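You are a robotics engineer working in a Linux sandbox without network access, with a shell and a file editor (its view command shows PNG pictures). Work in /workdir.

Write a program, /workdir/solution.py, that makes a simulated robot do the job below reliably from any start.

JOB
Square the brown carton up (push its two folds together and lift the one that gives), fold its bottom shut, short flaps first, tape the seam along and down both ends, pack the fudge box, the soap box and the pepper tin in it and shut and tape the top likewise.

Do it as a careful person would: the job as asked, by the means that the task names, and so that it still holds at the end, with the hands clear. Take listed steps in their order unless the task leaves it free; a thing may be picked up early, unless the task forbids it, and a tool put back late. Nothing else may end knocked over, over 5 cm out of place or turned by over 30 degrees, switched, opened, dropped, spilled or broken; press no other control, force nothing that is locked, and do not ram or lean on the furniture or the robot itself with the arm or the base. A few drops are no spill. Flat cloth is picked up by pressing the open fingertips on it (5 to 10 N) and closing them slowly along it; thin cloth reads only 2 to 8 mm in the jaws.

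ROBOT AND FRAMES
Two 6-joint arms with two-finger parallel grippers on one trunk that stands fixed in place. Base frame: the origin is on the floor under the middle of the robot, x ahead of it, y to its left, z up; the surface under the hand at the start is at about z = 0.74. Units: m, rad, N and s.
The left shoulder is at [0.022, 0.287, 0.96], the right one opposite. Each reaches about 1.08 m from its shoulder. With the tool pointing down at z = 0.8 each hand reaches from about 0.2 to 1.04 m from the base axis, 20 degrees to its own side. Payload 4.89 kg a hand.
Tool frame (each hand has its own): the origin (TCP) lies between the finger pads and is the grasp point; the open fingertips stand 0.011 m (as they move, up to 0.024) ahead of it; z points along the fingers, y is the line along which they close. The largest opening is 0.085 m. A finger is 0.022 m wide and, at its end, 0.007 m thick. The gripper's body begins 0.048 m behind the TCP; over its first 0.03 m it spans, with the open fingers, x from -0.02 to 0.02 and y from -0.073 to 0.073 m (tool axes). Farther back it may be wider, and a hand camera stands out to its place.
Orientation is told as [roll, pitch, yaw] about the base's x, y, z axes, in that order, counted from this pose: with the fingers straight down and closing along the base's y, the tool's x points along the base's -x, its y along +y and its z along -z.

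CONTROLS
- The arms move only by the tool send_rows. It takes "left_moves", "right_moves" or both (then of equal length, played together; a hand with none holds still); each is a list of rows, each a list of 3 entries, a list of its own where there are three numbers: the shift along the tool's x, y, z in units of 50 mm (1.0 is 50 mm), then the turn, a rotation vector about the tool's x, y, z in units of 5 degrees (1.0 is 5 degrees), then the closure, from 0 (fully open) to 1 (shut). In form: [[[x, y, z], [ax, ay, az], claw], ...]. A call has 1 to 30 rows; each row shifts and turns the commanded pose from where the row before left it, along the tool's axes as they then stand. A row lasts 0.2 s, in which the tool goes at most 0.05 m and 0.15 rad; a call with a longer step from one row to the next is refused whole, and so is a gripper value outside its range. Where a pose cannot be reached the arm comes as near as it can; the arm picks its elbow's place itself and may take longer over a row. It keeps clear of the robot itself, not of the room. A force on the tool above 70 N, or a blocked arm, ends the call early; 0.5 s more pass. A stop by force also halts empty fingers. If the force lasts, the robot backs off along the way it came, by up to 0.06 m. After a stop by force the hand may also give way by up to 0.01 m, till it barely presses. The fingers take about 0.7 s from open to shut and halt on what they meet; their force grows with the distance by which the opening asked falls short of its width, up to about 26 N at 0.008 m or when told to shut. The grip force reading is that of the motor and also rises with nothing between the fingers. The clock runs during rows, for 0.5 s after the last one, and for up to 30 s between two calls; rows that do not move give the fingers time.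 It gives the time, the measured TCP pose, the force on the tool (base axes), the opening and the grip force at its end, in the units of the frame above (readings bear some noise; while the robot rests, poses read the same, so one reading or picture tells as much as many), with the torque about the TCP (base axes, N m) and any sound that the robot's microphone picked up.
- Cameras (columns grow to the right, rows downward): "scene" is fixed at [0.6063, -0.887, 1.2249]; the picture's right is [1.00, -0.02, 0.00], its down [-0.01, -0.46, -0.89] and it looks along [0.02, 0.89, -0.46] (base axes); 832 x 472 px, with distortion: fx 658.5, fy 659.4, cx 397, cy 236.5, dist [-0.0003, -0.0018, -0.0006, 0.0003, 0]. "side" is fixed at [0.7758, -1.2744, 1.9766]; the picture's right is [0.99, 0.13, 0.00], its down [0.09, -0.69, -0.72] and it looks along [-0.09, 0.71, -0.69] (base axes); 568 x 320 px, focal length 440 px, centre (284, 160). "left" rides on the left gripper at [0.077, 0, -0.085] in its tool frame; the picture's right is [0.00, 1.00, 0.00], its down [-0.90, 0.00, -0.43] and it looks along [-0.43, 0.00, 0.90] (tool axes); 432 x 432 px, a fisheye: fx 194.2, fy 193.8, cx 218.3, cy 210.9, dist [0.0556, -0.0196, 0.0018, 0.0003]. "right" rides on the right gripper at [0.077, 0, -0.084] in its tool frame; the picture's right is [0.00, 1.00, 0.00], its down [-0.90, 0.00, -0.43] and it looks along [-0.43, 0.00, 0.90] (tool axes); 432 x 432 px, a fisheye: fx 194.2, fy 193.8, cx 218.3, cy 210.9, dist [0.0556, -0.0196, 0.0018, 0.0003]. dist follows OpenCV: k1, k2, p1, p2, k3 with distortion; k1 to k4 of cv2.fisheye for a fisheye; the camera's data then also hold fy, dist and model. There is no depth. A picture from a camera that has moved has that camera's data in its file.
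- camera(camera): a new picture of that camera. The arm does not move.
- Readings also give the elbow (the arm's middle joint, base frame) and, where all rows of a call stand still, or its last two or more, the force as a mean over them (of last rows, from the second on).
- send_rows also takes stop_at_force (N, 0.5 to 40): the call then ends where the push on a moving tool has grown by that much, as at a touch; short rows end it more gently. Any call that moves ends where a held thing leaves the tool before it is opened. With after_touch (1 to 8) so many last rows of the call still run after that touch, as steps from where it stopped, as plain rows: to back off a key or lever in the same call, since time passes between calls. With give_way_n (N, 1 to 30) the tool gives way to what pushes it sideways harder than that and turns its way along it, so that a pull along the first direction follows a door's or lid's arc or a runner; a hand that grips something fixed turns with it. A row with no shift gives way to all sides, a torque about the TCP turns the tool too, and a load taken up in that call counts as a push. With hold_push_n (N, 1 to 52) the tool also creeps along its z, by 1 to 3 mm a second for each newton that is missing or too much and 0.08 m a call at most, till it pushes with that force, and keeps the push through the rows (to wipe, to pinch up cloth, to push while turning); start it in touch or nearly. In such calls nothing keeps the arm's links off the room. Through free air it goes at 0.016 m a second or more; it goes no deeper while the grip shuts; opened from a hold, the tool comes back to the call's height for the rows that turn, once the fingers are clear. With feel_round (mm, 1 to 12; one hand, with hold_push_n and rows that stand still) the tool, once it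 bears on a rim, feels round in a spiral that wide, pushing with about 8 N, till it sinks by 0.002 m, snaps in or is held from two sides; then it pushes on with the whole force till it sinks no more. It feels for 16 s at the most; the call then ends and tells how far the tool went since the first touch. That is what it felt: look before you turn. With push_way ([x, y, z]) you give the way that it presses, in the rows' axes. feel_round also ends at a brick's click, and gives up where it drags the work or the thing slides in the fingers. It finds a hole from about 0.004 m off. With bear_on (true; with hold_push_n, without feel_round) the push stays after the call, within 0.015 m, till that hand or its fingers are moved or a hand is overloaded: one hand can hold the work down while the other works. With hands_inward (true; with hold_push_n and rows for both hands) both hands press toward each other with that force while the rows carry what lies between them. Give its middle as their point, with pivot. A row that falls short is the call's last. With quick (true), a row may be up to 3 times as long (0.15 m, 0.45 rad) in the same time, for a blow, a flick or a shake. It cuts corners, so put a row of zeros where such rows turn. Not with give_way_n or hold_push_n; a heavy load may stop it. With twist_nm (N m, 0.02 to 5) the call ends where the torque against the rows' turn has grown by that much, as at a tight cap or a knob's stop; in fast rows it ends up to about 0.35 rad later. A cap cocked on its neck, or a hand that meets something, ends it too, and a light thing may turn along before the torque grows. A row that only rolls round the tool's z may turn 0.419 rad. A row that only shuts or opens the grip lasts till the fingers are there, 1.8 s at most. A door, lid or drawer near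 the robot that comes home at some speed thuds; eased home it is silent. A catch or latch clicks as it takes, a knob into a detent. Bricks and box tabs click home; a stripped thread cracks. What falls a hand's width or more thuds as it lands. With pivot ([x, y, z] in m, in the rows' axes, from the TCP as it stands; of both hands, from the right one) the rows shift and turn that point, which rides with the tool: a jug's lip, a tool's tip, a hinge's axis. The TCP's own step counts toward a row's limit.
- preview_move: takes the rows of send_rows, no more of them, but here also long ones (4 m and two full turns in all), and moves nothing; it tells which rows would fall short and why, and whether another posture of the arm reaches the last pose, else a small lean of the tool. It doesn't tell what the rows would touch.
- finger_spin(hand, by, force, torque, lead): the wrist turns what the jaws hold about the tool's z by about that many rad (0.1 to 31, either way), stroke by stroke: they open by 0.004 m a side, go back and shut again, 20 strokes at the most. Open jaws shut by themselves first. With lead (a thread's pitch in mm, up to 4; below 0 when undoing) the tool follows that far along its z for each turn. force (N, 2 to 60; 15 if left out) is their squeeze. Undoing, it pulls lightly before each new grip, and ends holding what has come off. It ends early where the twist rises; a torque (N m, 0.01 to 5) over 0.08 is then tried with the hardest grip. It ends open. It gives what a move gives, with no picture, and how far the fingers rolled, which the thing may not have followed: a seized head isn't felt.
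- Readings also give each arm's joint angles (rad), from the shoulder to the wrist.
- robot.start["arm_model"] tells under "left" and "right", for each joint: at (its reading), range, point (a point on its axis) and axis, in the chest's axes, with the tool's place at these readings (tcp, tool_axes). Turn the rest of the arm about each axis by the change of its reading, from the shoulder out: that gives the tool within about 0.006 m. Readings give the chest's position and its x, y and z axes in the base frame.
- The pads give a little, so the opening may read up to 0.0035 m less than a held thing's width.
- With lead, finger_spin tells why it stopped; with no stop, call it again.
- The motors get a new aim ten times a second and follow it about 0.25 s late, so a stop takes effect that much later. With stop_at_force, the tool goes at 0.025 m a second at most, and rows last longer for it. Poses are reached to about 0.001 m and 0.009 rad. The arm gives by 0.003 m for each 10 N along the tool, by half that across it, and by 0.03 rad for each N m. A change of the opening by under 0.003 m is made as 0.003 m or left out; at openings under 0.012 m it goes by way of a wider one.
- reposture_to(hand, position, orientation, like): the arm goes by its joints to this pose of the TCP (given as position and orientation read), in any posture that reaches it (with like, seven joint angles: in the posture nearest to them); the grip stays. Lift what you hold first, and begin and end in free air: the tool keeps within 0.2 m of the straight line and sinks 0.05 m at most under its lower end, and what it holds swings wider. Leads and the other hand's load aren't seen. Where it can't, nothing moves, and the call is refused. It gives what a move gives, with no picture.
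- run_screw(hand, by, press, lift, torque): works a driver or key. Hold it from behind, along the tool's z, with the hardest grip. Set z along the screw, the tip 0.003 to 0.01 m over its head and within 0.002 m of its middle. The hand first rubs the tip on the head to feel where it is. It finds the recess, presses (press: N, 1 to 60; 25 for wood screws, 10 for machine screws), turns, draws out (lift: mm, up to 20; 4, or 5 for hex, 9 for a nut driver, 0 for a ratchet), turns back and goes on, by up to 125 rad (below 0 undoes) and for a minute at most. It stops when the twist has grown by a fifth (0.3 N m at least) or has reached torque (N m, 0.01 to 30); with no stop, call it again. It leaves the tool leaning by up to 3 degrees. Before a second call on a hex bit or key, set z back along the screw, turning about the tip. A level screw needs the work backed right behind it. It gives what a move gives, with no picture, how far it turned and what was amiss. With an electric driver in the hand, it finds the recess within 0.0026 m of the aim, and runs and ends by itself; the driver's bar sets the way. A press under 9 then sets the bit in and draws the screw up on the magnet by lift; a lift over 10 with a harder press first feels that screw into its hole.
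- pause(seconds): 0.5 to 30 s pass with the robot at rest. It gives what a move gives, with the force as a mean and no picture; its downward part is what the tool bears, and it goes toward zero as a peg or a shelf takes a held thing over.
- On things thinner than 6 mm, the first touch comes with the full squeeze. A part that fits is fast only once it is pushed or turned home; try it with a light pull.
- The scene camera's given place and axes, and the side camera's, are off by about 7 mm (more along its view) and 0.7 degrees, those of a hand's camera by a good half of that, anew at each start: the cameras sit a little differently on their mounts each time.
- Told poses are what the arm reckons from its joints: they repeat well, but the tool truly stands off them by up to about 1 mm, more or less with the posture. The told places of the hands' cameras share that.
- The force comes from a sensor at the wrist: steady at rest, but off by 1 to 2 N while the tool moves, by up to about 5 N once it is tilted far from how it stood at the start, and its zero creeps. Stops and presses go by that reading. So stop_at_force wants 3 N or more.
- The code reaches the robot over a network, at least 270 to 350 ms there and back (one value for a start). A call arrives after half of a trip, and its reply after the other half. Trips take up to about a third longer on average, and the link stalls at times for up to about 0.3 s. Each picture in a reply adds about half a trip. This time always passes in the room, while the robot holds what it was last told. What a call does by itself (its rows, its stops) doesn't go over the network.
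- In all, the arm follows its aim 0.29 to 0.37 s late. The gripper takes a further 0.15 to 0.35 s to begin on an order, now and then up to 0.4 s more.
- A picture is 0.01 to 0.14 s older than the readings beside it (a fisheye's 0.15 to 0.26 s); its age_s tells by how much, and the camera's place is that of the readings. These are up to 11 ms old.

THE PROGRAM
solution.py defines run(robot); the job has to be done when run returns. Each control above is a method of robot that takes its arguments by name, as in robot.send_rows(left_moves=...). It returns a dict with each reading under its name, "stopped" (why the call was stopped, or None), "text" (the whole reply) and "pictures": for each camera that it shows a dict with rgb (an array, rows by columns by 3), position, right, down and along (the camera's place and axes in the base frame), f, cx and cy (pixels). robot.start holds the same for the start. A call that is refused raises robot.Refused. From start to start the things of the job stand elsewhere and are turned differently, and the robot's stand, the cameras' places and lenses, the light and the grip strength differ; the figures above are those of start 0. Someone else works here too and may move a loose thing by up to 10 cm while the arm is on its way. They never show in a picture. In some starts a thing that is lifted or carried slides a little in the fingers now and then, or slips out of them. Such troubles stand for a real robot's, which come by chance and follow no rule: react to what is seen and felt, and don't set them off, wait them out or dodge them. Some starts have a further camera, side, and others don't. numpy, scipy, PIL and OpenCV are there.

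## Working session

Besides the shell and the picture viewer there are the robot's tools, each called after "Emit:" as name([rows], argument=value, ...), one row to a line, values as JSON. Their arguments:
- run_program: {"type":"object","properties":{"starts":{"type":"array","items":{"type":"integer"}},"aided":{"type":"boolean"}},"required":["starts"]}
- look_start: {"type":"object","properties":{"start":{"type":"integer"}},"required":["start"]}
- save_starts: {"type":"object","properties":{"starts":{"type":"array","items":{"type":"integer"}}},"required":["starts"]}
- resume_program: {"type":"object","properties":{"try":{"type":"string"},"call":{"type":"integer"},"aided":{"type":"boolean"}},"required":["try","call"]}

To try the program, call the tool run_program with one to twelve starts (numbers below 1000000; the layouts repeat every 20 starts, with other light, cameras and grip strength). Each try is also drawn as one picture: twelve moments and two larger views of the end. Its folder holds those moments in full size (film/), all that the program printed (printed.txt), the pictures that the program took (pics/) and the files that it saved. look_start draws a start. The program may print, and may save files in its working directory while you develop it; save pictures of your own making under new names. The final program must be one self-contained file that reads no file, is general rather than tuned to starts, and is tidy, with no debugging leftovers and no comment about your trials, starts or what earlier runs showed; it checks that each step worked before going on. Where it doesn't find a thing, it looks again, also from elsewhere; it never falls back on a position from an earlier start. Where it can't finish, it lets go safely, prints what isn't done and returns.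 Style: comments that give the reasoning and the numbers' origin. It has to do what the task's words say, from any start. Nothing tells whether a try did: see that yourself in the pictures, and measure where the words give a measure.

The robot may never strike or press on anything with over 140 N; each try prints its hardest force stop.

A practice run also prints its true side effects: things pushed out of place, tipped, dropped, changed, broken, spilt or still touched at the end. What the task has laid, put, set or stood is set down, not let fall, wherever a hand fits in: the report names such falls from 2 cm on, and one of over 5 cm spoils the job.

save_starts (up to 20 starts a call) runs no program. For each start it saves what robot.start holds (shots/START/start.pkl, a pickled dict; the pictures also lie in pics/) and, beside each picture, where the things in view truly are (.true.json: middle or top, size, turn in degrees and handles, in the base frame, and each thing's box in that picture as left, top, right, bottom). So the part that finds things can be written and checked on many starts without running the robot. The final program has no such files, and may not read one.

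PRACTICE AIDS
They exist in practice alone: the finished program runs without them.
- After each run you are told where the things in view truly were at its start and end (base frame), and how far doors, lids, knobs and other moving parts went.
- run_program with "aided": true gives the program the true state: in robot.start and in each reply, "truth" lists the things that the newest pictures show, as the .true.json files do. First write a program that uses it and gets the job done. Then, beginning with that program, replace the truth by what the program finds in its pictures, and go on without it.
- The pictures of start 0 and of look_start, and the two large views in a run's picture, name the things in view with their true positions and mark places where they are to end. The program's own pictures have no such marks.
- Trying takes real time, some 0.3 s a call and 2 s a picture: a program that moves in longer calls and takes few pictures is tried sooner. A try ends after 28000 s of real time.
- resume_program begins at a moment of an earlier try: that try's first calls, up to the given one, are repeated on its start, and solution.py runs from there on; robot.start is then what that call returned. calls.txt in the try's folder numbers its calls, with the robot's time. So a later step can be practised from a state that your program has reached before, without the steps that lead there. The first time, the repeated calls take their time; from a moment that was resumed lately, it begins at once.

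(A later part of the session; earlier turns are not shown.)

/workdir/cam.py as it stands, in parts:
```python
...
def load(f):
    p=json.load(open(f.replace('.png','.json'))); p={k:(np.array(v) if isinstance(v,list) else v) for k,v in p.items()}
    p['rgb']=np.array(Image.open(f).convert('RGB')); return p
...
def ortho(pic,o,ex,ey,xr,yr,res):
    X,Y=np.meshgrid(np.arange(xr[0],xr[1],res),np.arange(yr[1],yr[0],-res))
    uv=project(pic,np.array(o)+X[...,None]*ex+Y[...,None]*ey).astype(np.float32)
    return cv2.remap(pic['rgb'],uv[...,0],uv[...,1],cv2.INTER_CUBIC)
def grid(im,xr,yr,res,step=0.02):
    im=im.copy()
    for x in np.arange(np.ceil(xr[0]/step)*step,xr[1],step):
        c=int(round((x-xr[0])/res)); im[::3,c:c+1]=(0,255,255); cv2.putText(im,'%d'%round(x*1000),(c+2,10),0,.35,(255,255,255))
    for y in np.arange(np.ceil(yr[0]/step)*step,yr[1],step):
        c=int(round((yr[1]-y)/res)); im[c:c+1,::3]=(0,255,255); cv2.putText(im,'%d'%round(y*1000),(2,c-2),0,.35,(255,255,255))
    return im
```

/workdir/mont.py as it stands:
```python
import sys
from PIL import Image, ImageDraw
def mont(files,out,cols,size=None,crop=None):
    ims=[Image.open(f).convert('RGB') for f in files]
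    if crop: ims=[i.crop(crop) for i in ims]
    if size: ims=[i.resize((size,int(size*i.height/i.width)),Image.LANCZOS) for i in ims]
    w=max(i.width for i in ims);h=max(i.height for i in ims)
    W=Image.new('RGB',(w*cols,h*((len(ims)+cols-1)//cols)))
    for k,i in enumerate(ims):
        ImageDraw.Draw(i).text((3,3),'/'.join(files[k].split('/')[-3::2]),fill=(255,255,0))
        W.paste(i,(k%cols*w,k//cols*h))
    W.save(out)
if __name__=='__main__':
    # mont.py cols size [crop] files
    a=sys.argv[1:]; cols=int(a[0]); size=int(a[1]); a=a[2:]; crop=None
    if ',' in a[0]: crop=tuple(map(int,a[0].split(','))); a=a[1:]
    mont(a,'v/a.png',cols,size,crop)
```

```bash
cd /workdir; cat > t1.py <<'E'
from cam import *
out=[]
for k in (0,3,6,9,13,16):
    r=[]
    for c in ('left','right'):
        p=load(f'shots/{k}/pics/000_{c}.png'); xr,yr=(0,1.3),(-.8,.6)
        r.append(grid(ortho(p,[0,0,.74],np.array([1,0,0]),np.array([0,1,0]),xr,yr,.003),xr,yr,.003,.2))
    out.append(np.hstack(r))
Image.fromarray(np.vstack([np.hstack(out[i:i+2]) for i in (0,2,4)])).save('v/a.png')
E
python t1.py; cat > t3.py <<'E'
import pickle,json,glob,numpy as np
for k in range(20):
    S=pickle.load(open(f'shots/{k}/start.pkl','rb')); T={}
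    for f in glob.glob(f'shots/{k}/pics/*.true.json'):
        d=json.load(open(f)); d=d if isinstance(d,list) else d.get('things',d)
        for t in d: T[t['name']]=t
    g=lambda n:(np.round(T[n]['centre'][:2],3).tolist(),T[n].get('yaw')) if n in T else None
    print(k,np.round(S['left_position'],2),np.round(S['right_position'],2),g('brown carton'),g('red tape gun'),g('narrow board'),g('carton leaflet'))
print(T.keys())
E
python t3.py
```

```text
0 [0.54 0.14 1.01] [ 0.59 -0.34  1.05] ([0.611, -0.115], -37.0) None ([0.415, 0.07], -36.0) None
1 [0.57 0.17 1.02] [ 0.64 -0.41  1.04] ([0.656, -0.165], -54.0) None ([0.474, 0.1], -38.0) None
2 [0.52 0.2  1.06] [ 0.7  -0.32  0.98] ([0.637, -0.063], -46.0) ([0.928, -0.293], 42.0) ([0.445, 0.196], -44.0) None
3 [0.57 0.25 1.07] [ 0.55 -0.28  1.06] ([0.646, -0.095], -49.0) None ([0.5, 0.124], 133.0) ([0.9, 0.154], -42.0)
4 [0.54 0.16 1.  ] [ 0.62 -0.25  1.05] ([0.644, -0.081], -17.0) None ([0.468, 0.097], -36.0) None
5 [0.64 0.15 1.06] [ 0.63 -0.34  1.07] ([0.634, -0.143], -44.0) None ([0.509, 0.051], -45.0) ([0.926, 0.091], -42.0)
6 [0.63 0.22 1.01] [ 0.61 -0.38  1.02] ([0.436, -0.131], -72.0) ([0.555, -0.462], -3.0) ([0.55, 0.163], -88.0) ([0.847, -0.123], -90.0)
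7 [0.66 0.26 1.08] [ 0.53 -0.28  1.08] ([0.633, -0.088], -45.0) None ([0.474, 0.153], 144.0) ([0.908, 0.152], -45.0)
8 [0.68 0.33 1.01] [ 0.55 -0.22  1.08] ([0.622, -0.053], -50.0) None ([0.442, 0.233], 134.0) ([0.816, 0.142], -55.0)
9 [0.55 0.26 1.  ] [ 0.63 -0.3   1.09] ([0.586, -0.091], -25.0) None ([0.428, 0.142], -46.0) ([0.849, 0.177], -43.0)
10 [0.64 0.36 1.01] [ 0.55 -0.1   1.05] ([0.598, 0.018], -45.0) None ([0.428, 0.216], -45.0) ([0.873, 0.258], -45.0)
11 [0.5  0.26 1.08] [ 0.68 -0.28  1.02] ([0.612, -0.04], -41.0) ([0.854, -0.293], 33.0) ([0.437, 0.125], -52.0) None
12 [0.7  0.37 1.01] [ 0.52 -0.22  1.01] ([0.624, -0.042], -55.0) None None ([0.891, 0.203], -45.0)
13 [0.52 0.32 1.03] [ 0.7  -0.24  0.98] ([0.633, -0.018], -45.0) ([0.936, -0.301], 45.0) ([0.463, 0.18], -45.0) None
14 [0.6  0.17 1.03] [ 0.65 -0.32  1.04] ([0.598, -0.119], -33.0) None ([0.449, 0.111], -43.0) ([0.9, 0.144], -45.0)
15 [0.54 0.14 1.06] [ 0.64 -0.26  1.07] ([0.702, -0.094], -36.0) None ([0.5, 0.063], -49.0) None
16 [0.51 0.23 1.08] [ 0.61 -0.3   0.99] ([0.66, -0.06], -77.0) None ([0.453, 0.088], 131.0) None
17 [0.64 0.23 1.07] [ 0.59 -0.32  1.05] ([0.647, -0.104], -39.0) None ([0.476, 0.095], -41.0) ([0.901, 0.126], -40.0)
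18 [0.59 0.39 1.06] [ 0.55 -0.12  1.04] ([0.611, 0.03], -34.0) None ([0.433, 0.21], -43.0) ([0.836, 0.249], -44.0)
19 [0.55 0.12 1.09] [ 0.5  -0.39  1.01] None None ([0.49, 0.081], -63.0) None
dict_keys(['fudge box', 'brown carton inside', 'soap box', 'pepper tin', 'brown carton left bottom flap', 'brown carton front bottom flap', 'brown carton back bottom flap', 'brown carton left wall', 'open gear bag', 'narrow board', 'brown carton right bottom flap', 'brown carton back wall', 'brown carton right wall', 'brown carton left top flap', 'brown carton front top flap', 'brown carton back top flap'])
```

View /workdir/v/a.png

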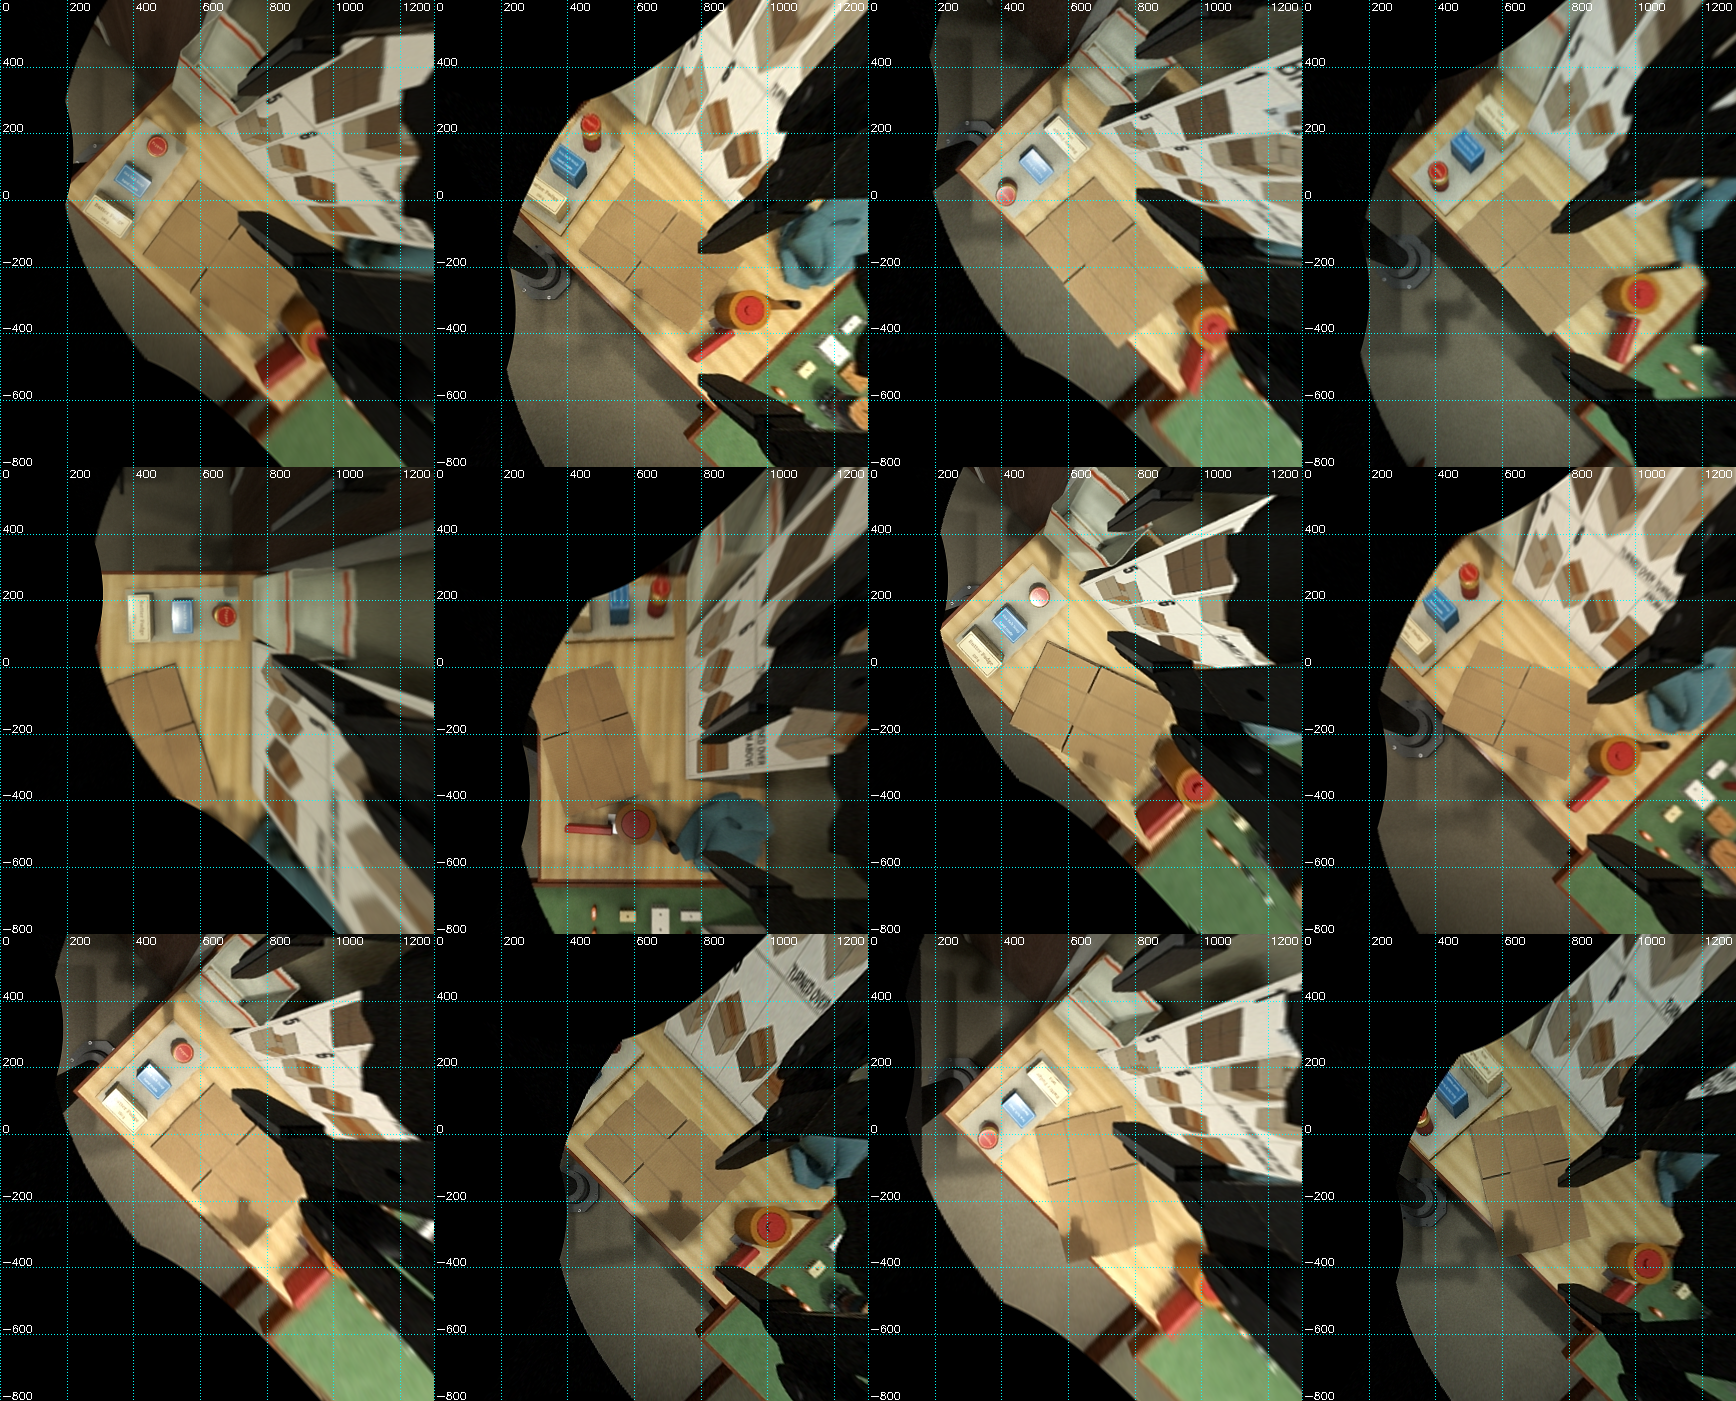

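```bash
cd /workdir; cat > t1.py <<'E'
import numpy as np,pickle
from cam import *
def ray(p,u,v): return p['position'],p['along']+p['right']*(u/2-p['cx'])/p['f']+p['down']*(v/2-p['cy'])/p['f']
def on(p,u,v,z): o,d=ray(p,u,v); return (o+d*(z-o[2])/d[2]).round(3)
p0=load('shots/0/pics/000_side.png'); p13=load('shots/13/pics/000_side.png')
print('beam',[on(p0,*c,.7975) for c in ((78,492),(247,510),(420,137))])
for z in (.9,1.1,1.3): print('mast',on(p0,146,25,z),on(p0,128,0,z),on(p0,162,0,z))
print(p13['position'])
for z in (1.3,1.4,1.5,1.6): print('head',on(p13,1136,1195-640,z),on(p13,790,1260-640,z))
for k in range(20):
    S=pickle.load(open(f'shots/{k}/start.pkl','rb')); print(k,np.round(S['pictures']['scene']['position'],2),np.round(S['pictures']['side']['position'],2),end='; ')
print(S.keys())
E
python t1.py; python mont.py 2 900 shots/{11,18,4,2}/pics/000_side.png
```

```text
beam [array([-0.111, -0.559,  0.797]), array([ 0.171, -0.556,  0.797]), array([0.171, 0.534, 0.797])]
mast [-0.65   0.824  0.9  ] [-0.775  0.966  0.9  ] [-0.679  0.978  0.9  ]
mast [-0.385  0.434  1.1  ] [-0.487  0.549  1.1  ] [-0.409  0.56   1.1  ]
mast [-0.12   0.044  1.3  ] [-0.199  0.133  1.3  ] [-0.138  0.141  1.3  ]
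[-0.055   0.1534  1.865 ]
head [ 0.055 -0.25   1.3  ] [ 0.062 -0.014  1.3  ]
head [ 0.036 -0.178  1.4  ] [0.041 0.016 1.4  ]
head [ 0.016 -0.107  1.5  ] [0.021 0.046 1.5  ]
head [-0.003 -0.036  1.6  ] [-0.     0.075  1.6  ]
0 [ 0.61 -0.89  1.22] [ 0.78 -1.27  1.98]; 1 [ 0.94 -1.29  1.13] [ 0.14 -0.06  1.61]; 2 [-0.92 -0.    1.28] [ 1.01 -0.59  1.38]; 3 [ 0.81 -1.21  1.28] [0.04 0.13 1.46]; 4 [ 0.94 -1.21  1.14] [ 0.89 -0.62  1.5 ]; 5 [ 0.79 -0.91  1.16] [ 0.1  -0.14  1.54]; 6 [ 0.15 -0.84  1.19] [0.25 0.58 1.34]; 7 [ 0.64 -0.89  1.1 ] [-0.1  -0.09  1.39]; 8 [-0.15  0.16  1.26] [ 0.69 -0.67  1.44]; 9 [ 0.65 -0.84  1.25] [0.09 0.16 1.55]; 10 [ 0.64 -1.12  1.19] [ 0.81 -0.55  1.46]; 11 [ 0.72 -0.83  1.15] [ 1.26 -0.57  1.73]; 12 [-0.15  0.15  1.14] [-0.12  0.11  1.84]; 13 [-0.17  0.14  1.09] [-0.06  0.15  1.86]; 14 [-0.2  -0.13  1.1 ] [0.17 0.1  1.59]; 15 [ 0.93 -1.23  1.23] [0.08 0.05 1.49]; 16 [-0.1   0.2   1.13] [-0.1   0.18  1.79]; 17 [ 0.74 -0.91  1.1 ] [-0.1   0.11  1.81]; 18 [ 0.73 -0.8   1.1 ] [ 0.91 -0.73  1.8 ]; 19 [ 0.93 -0.89  1.17] [-0.08  0.02  1.88]; dict_keys(['stopped', 'text', 'clock', 'left_position', 'left_orientation', 'left_ft_force', 'left_ft_torque', 'left_opening', 'left_grasp_force', 'left_joint angles', 'left_elbow', 'right_position', 'right_orientation', 'right_ft_force', 'right_ft_torque', 'right_opening', 'right_grasp_force', 'right_joint angles', 'right_elbow', 'chest position', 'chest axes', 'pictures', 'arm_model'])
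```

View /workdir/v/a.png

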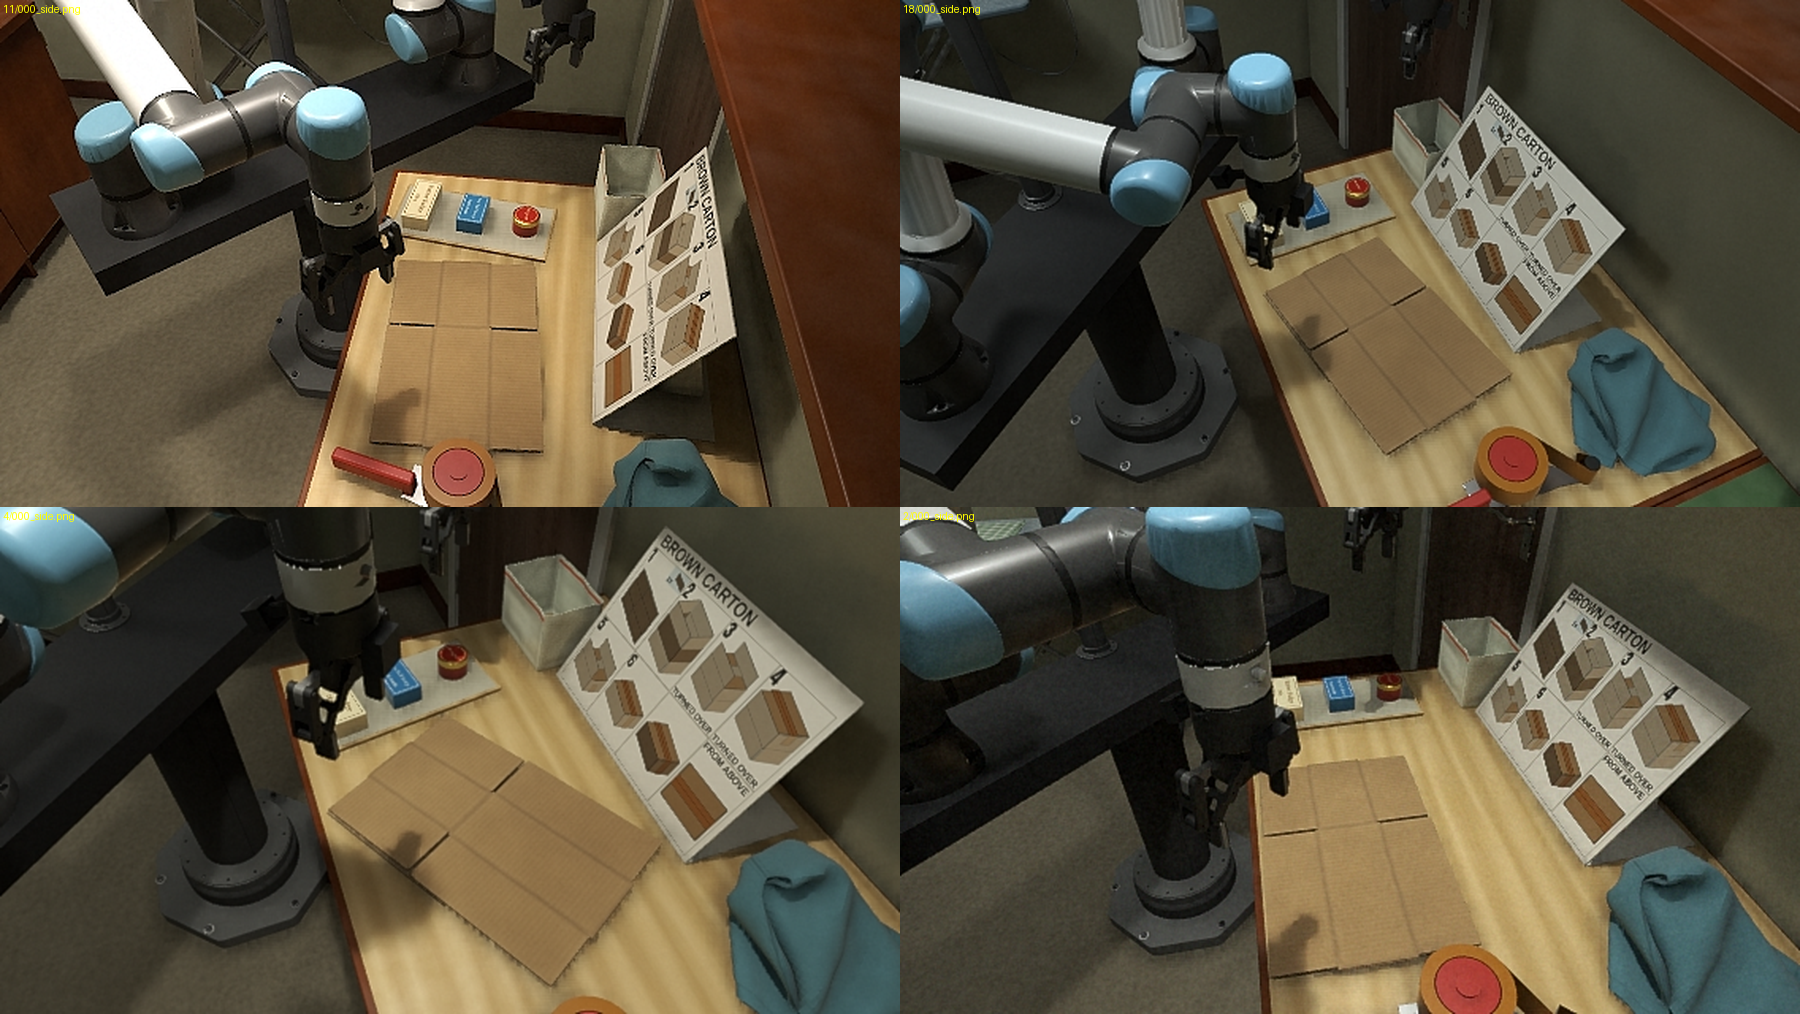

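```bash
cd /workdir && ls
```

```text
__pycache__
bot.py
cam.py
ex.py
head.py
kin.py
kin2.py
lib.py
mont.py
pics
runs
shots
solution.py
start0
t1.py
t2.py
t3.py
t_flip.py
v
```

```bash
cd /workdir && cat bot.py && cat kin2.py && cat cam.py
```

```text
import numpy as np, time
from scipy.spatial.transform import Rotation as Rot
from kin import *
Z=np.array([0,0,1.])
def unit(v): v=np.asarray(v,float); return v/np.linalg.norm(v)
def tool(z,x):
    z=unit(z); x=unit(np.asarray(x,float)-z*(z@x)); return np.c_[x,np.cross(z,x),z]
def rpy2R(o): return Rot.from_euler('xyz',o).as_matrix()@R0
def rv(R): return Rot.from_matrix(R).as_rotvec()
def ex(v): return Rot.from_rotvec(v).as_matrix()
np.set_printoptions(precision=4,suppress=True,linewidth=200)
class Bot:
    def __init__(s,robot):
        s.robot=robot; s.r=robot.start; s.cmd={}; s.claw={}
        for h in ('left','right'):
            s.cmd[h]=s.pose(h); s.claw[h]=1.0 if s.r[h+'_grasp_force']>8 else float(np.clip(1-s.r[h+'_opening']/.085,0,1))
    def pose(s,h): return np.array(s.r[h+'_position'],float),rpy2R(s.r[h+'_orientation'])
    def F(s,h): return np.array(s.r[h+'_ft_force'])
    def T(s,h): return np.array(s.r[h+'_ft_torque'])
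    def q(s,h): return np.array(s.r[h+'_joint angles'])[[0,1,3,4,5,6]]
    def play(s,paths,**o):
        n=max(len(p) for p in paths.values())
        for i in range(0,n,30):
            a={}
            for h,P in paths.items():
                P=list(P)+[P[-1]]*(n-len(P)); p,R=s.cmd[h]; rows=[]
                for w in P[i:i+30]:
                    if len(w)>2: s.claw[h]=float(w[2])
                    rows.append([(R.T@(w[0]-p)/.05).tolist(),(np.degrees(rv(R.T@w[1]))/5).tolist(),s.claw[h]]); p,R=w[0],w[1]
                a[h+'_moves']=rows; s.cmd[h]=(np.array(p),R)
            s.r=s.robot.send_rows(**a,**o)
            odd=[l for l in s.r['text'].split('\n') if not l.startswith(('clock','left_','right_','stops so far','hardest press','chest','left joints','right joints'))]
            if odd: print('  !',s.r['clock'],[o[:130] for o in odd if 'as much as was asked' not in o] or 'touch')
            if s.r['stopped'] or any('out of reach' in l for l in odd):
                for h in (s.cmd if 'limit' in str(s.r['stopped']) else paths): s.cmd[h]=s.pose(h)
                return False
        return True
    def line(s,a,b,n):
        w=rv(a[1].T@b[1])
        return [(a[0]+(b[0]-a[0])*k/n,a[1]@ex(w*k/n))+tuple(b[2:]) for k in range(1,n+1)]
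    def go(s,step=.04,turn=.13,**k):
        t={h:k.pop(h) for h in ('left','right') if h in k}
        t={h:(v if isinstance(v,list) else [v]) for h,v in t.items()}
        cur={h:s.cmd[h] for h in t}; P={h:[] for h in t}
        for i in range(max(len(v) for v in t.values())):
            nx={h:v[min(i,len(v)-1)] for h,v in t.items()}
            n=int(np.ceil(max(max(np.linalg.norm(nx[h][0]-cur[h][0])/step,np.linalg.norm(rv(cur[h][1].T@nx[h][1]))/turn,.1) for h in t)))
            for h in t: P[h]+=s.line(cur[h],nx[h],n)
            cur=nx
        return s.play(P,**k)
    def shift(s,h,d,**k): return s.go(**{h:(s.cmd[h][0]+np.array(d),s.cmd[h][1])},**k)
    def grip(s,**c): return s.play({h:[s.cmd[h]+(v,)] for h,v in c.items()})
    def rest(s,t=.5): s.r=s.robot.pause(seconds=t)
    def pic(s,c):
        r=s.robot.camera(camera=c); s.truth={t['name']:t for t in r.get('truth',[])}; return r['pictures'][c]
    def show(s,tag='',hs=('left','right')):
        print(tag,s.r['clock'],*[f"{h[0]} p{s.pose(h)[0]} dp{(1000*(s.pose(h)[0]-s.cmd[h][0])).round(1)} F{s.F(h)} T{s.T(h)} o{s.r[h+'_opening']} g{s.r[h+'_grasp_force']}" for h in hs])
    def angles(s,tag='',c=None):
        if c: s.pic(c)
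        else: s.truth={t['name']:t for t in s.r.get('truth',[])}
        print(tag,' '.join(sorted(''.join(w[0] for w in k.split()[2:]).replace('b','B',k.split()[2]=='back')+'%.1f'%t['now'] for k,t in s.truth.items() if 'now' in t)),{k:v for k,v in s.truth.get('brown carton',{}).items() if k in('centre','yaw','tilt')})

def st(b,tag=''):
    t={t['name']:t for t in b.r['truth']}
    print(tag,b.r['clock'],' '.join(sorted(''.join(w[0] for w in k.split()[2:]).replace('b','B',k.split()[2]=='back')+'%.0f'%v['now'] for k,v in t.items() if 'now' in v)),*[v for k,v in t.get('brown carton',{}).items() if k in('centre','yaw','tilt')],'FL',b.F('left'),'FR',b.F('right'))
def look_R(cam,target,up):
    a=unit(np.array(target,float)-cam); d=-np.array(up,float); d=unit(d-a*(d@a))
    C=np.array([[0,1,0],[-.903,0,-.43],[-.43,0,.903]]).T
    R=Rot.from_matrix(np.c_[np.cross(d,a),d,a]@C.T).as_matrix()
    return cam-R@np.array([.077,0,-.085]),R
import kin2
def travel(b,step=.04,turn=.13,**T):
    Q={h:(kin2.ik(h,*b.cmd[h]),kin2.ik(h,*T[h][:2])) for h in T}
    n=1
    while True:
        P={h:[kin2.fk(h,q) for q in np.linspace(*Q[h],n+1)] for h in T}
        m=max(max(np.linalg.norm(u[0]-v[0])/step,np.linalg.norm(rv(u[1].T@v[1]))/turn) for p in P.values() for u,v in zip(p,p[1:]))
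        if m<=1 and n>1: break
        n=max(n+1,int(n*m))
    return b.play({h:[w+tuple(T[h][2:]) for w in P[h][1:]] for h in T})
import numpy as np
from scipy.spatial.transform import Rotation as Rot
Z=np.array([0,0,1.])
SG={'left':-1,'right':1}
UP,FORE,SIDE,WR,TOOL=.425,.392,.134,.1,.2421
LIM=np.array([[-2.9671,-1.6581,0.0349,-1.1519,-2.9671,-3.0543],[2.9671,1.9548,2.8623,4.7648,2.9671,3.0543]])
def base(h): return np.array([.06,-.42*SG[h],.96])
def frames(h,q):
    s=SG[h]; c,n=np.cos(s*q[0]),np.sin(s*q[0]); e=np.array([c,n,0]); lat=s*np.array([-n,c,0])
    d=lambda a: np.sin(a)*e+np.cos(a)*Z
    el=base(h)+UP*d(q[1]); w1=el+FORE*d(q[1]+q[2]); g=q[1]+q[2]-q[3]
    w=d(g+np.pi/2); z=np.sin(q[4])*d(g+np.pi)+np.cos(q[4])*lat
    w2=w1+SIDE*lat; w3=w2+WR*w
    x=-w*np.cos(q[5])+s*np.cross(z,-w)*np.sin(q[5])
    return w3+TOOL*z,np.c_[x,np.cross(z,x),z],(el,w1,w2,w3,lat,w)
def fk(h,q): return frames(h,q)[:2]
def ik(h,p,R):
    s=SG[h]; z=R[:,2]; v=p-TOOL*z-base(h); r=np.hypot(v[0],v[1])
    if r<SIDE+.05: return None
    psi=np.arctan2(v[1],v[0])-s*np.arcsin(SIDE/r); e=np.array([np.cos(psi),np.sin(psi),0]); lat=s*np.array([-e[1],e[0],0])
    g=np.arctan2(-z@e,-z[2]); w=np.cos(g)*e-np.sin(g)*Z
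    v=v-WR*w; a,b=v@e,v[2]; c=(a*a+b*b-UP*UP-FORE*FORE)/(2*UP*FORE)
    if abs(c)>1: return None
    q3=np.arccos(c); q2=np.arctan2(a,b)-np.arctan2(FORE*np.sin(q3),UP+FORE*c)
    return np.array([s*psi,q2,q3,q2+q3-g,np.arccos(z@lat),np.arctan2(s*np.cross(z,-w)@R[:,0],-w@R[:,0])])
def balls(h,q):
    p,R,(el,w1,w2,w3,lat,w)=frames(h,q); z=R[:,2]
    segs=[(base(h)+.138*lat,el+.138*lat,.06,6),(el+.07*lat,el,.06,2),(el,w1,.045,9),(w1-.02*lat,w2,.047,4),(w2-.02*w,w3,.047,4),(w3-.02*z,p-.11*z,.045,5)]
    out=[np.c_[np.linspace(a,b,n),np.full(n,r)] for a,b,r,n in segs]
    out.append([np.r_[p+R@[.08,0,-.09],.025],np.r_[p+R@[0,.04,-.06],.03],np.r_[p+R@[0,-.04,-.06],.03]])
    return np.vstack(out)
def gap(a,b): return (np.linalg.norm(a[:,None,:3]-b[None,:,:3],axis=2)-a[:,None,3]-b[None,:,3]).min()
if __name__=='__main__':
    import pickle,kin
    for k in (13,0,6):
      S=pickle.load(open(f'shots/{k}/start.pkl','rb'))
      for h in ('left','right'):
        A=kin.Arm(S,h); er=[]
        for i in range(200):
            q=np.array([0,.4,1.4,1.8,1.57,0])+np.random.uniform(-.7,.7,6)*[1,1,1,1,1,4]; p,R,_,_=A.fk(q); p2,R2=fk(h,q); q2=ik(h,p2,R2)
            if q2 is not None: er.append([*(R.T@(p-p2)),np.linalg.norm(Rot.from_matrix(R@R2.T).as_rotvec()),np.abs(q2-q).max()])
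        er=np.array(er); print(h,er.mean(0).round(4),np.abs(er).max(0).round(4))
import numpy as np, cv2, json
from PIL import Image
def load(f):
    p=json.load(open(f.replace('.png','.json'))); p={k:(np.array(v) if isinstance(v,list) else v) for k,v in p.items()}
    p['rgb']=np.array(Image.open(f).convert('RGB')); return p
def project(pic,P):
    d=np.asarray(P,float)-pic['position']
    x,y,z=d@pic['right'],d@pic['down'],d@pic['along']
    k=pic.get('dist',np.zeros(5))
    if pic.get('model')=='fisheye':
        r=np.hypot(x,y)+1e-12; t=np.arctan2(r,z); t2=t*t
        s=t*(1+t2*(k[0]+t2*(k[1]+t2*(k[2]+t2*k[3]))))/r
        a,b=x*s,y*s
    else:
        z=np.maximum(z,1e-3); a,b=x/z,y/z; r2=np.minimum(a*a+b*b,4)
        s=1+r2*(k[0]+r2*(k[1]+r2*k[4]))
        a,b=a*s+2*k[2]*a*b+k[3]*(r2+2*a*a),b*s+k[2]*(r2+2*b*b)+2*k[3]*a*b
    return np.stack([pic['cx']+pic['f']*a,pic['cy']+pic.get('fy',pic['f'])*b],-1)
def ortho(pic,o,ex,ey,xr,yr,res):
    X,Y=np.meshgrid(np.arange(xr[0],xr[1],res),np.arange(yr[1],yr[0],-res))
    uv=project(pic,np.array(o)+X[...,None]*ex+Y[...,None]*ey).astype(np.float32)
    return cv2.remap(pic['rgb'],uv[...,0],uv[...,1],cv2.INTER_CUBIC)
def grid(im,xr,yr,res,step=0.02):
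    im=im.copy()
    for x in np.arange(np.ceil(xr[0]/step)*step,xr[1],step):
        c=int(round((x-xr[0])/res)); im[::3,c:c+1]=(0,255,255); cv2.putText(im,'%d'%round(x*1000),(c+2,10),0,.35,(255,255,255))
    for y in np.arange(np.ceil(yr[0]/step)*step,yr[1],step):
        c=int(round((yr[1]-y)/res)); im[c:c+1,::3]=(0,255,255); cv2.putText(im,'%d'%round(y*1000),(2,c-2),0,.35,(255,255,255))
    return im
```

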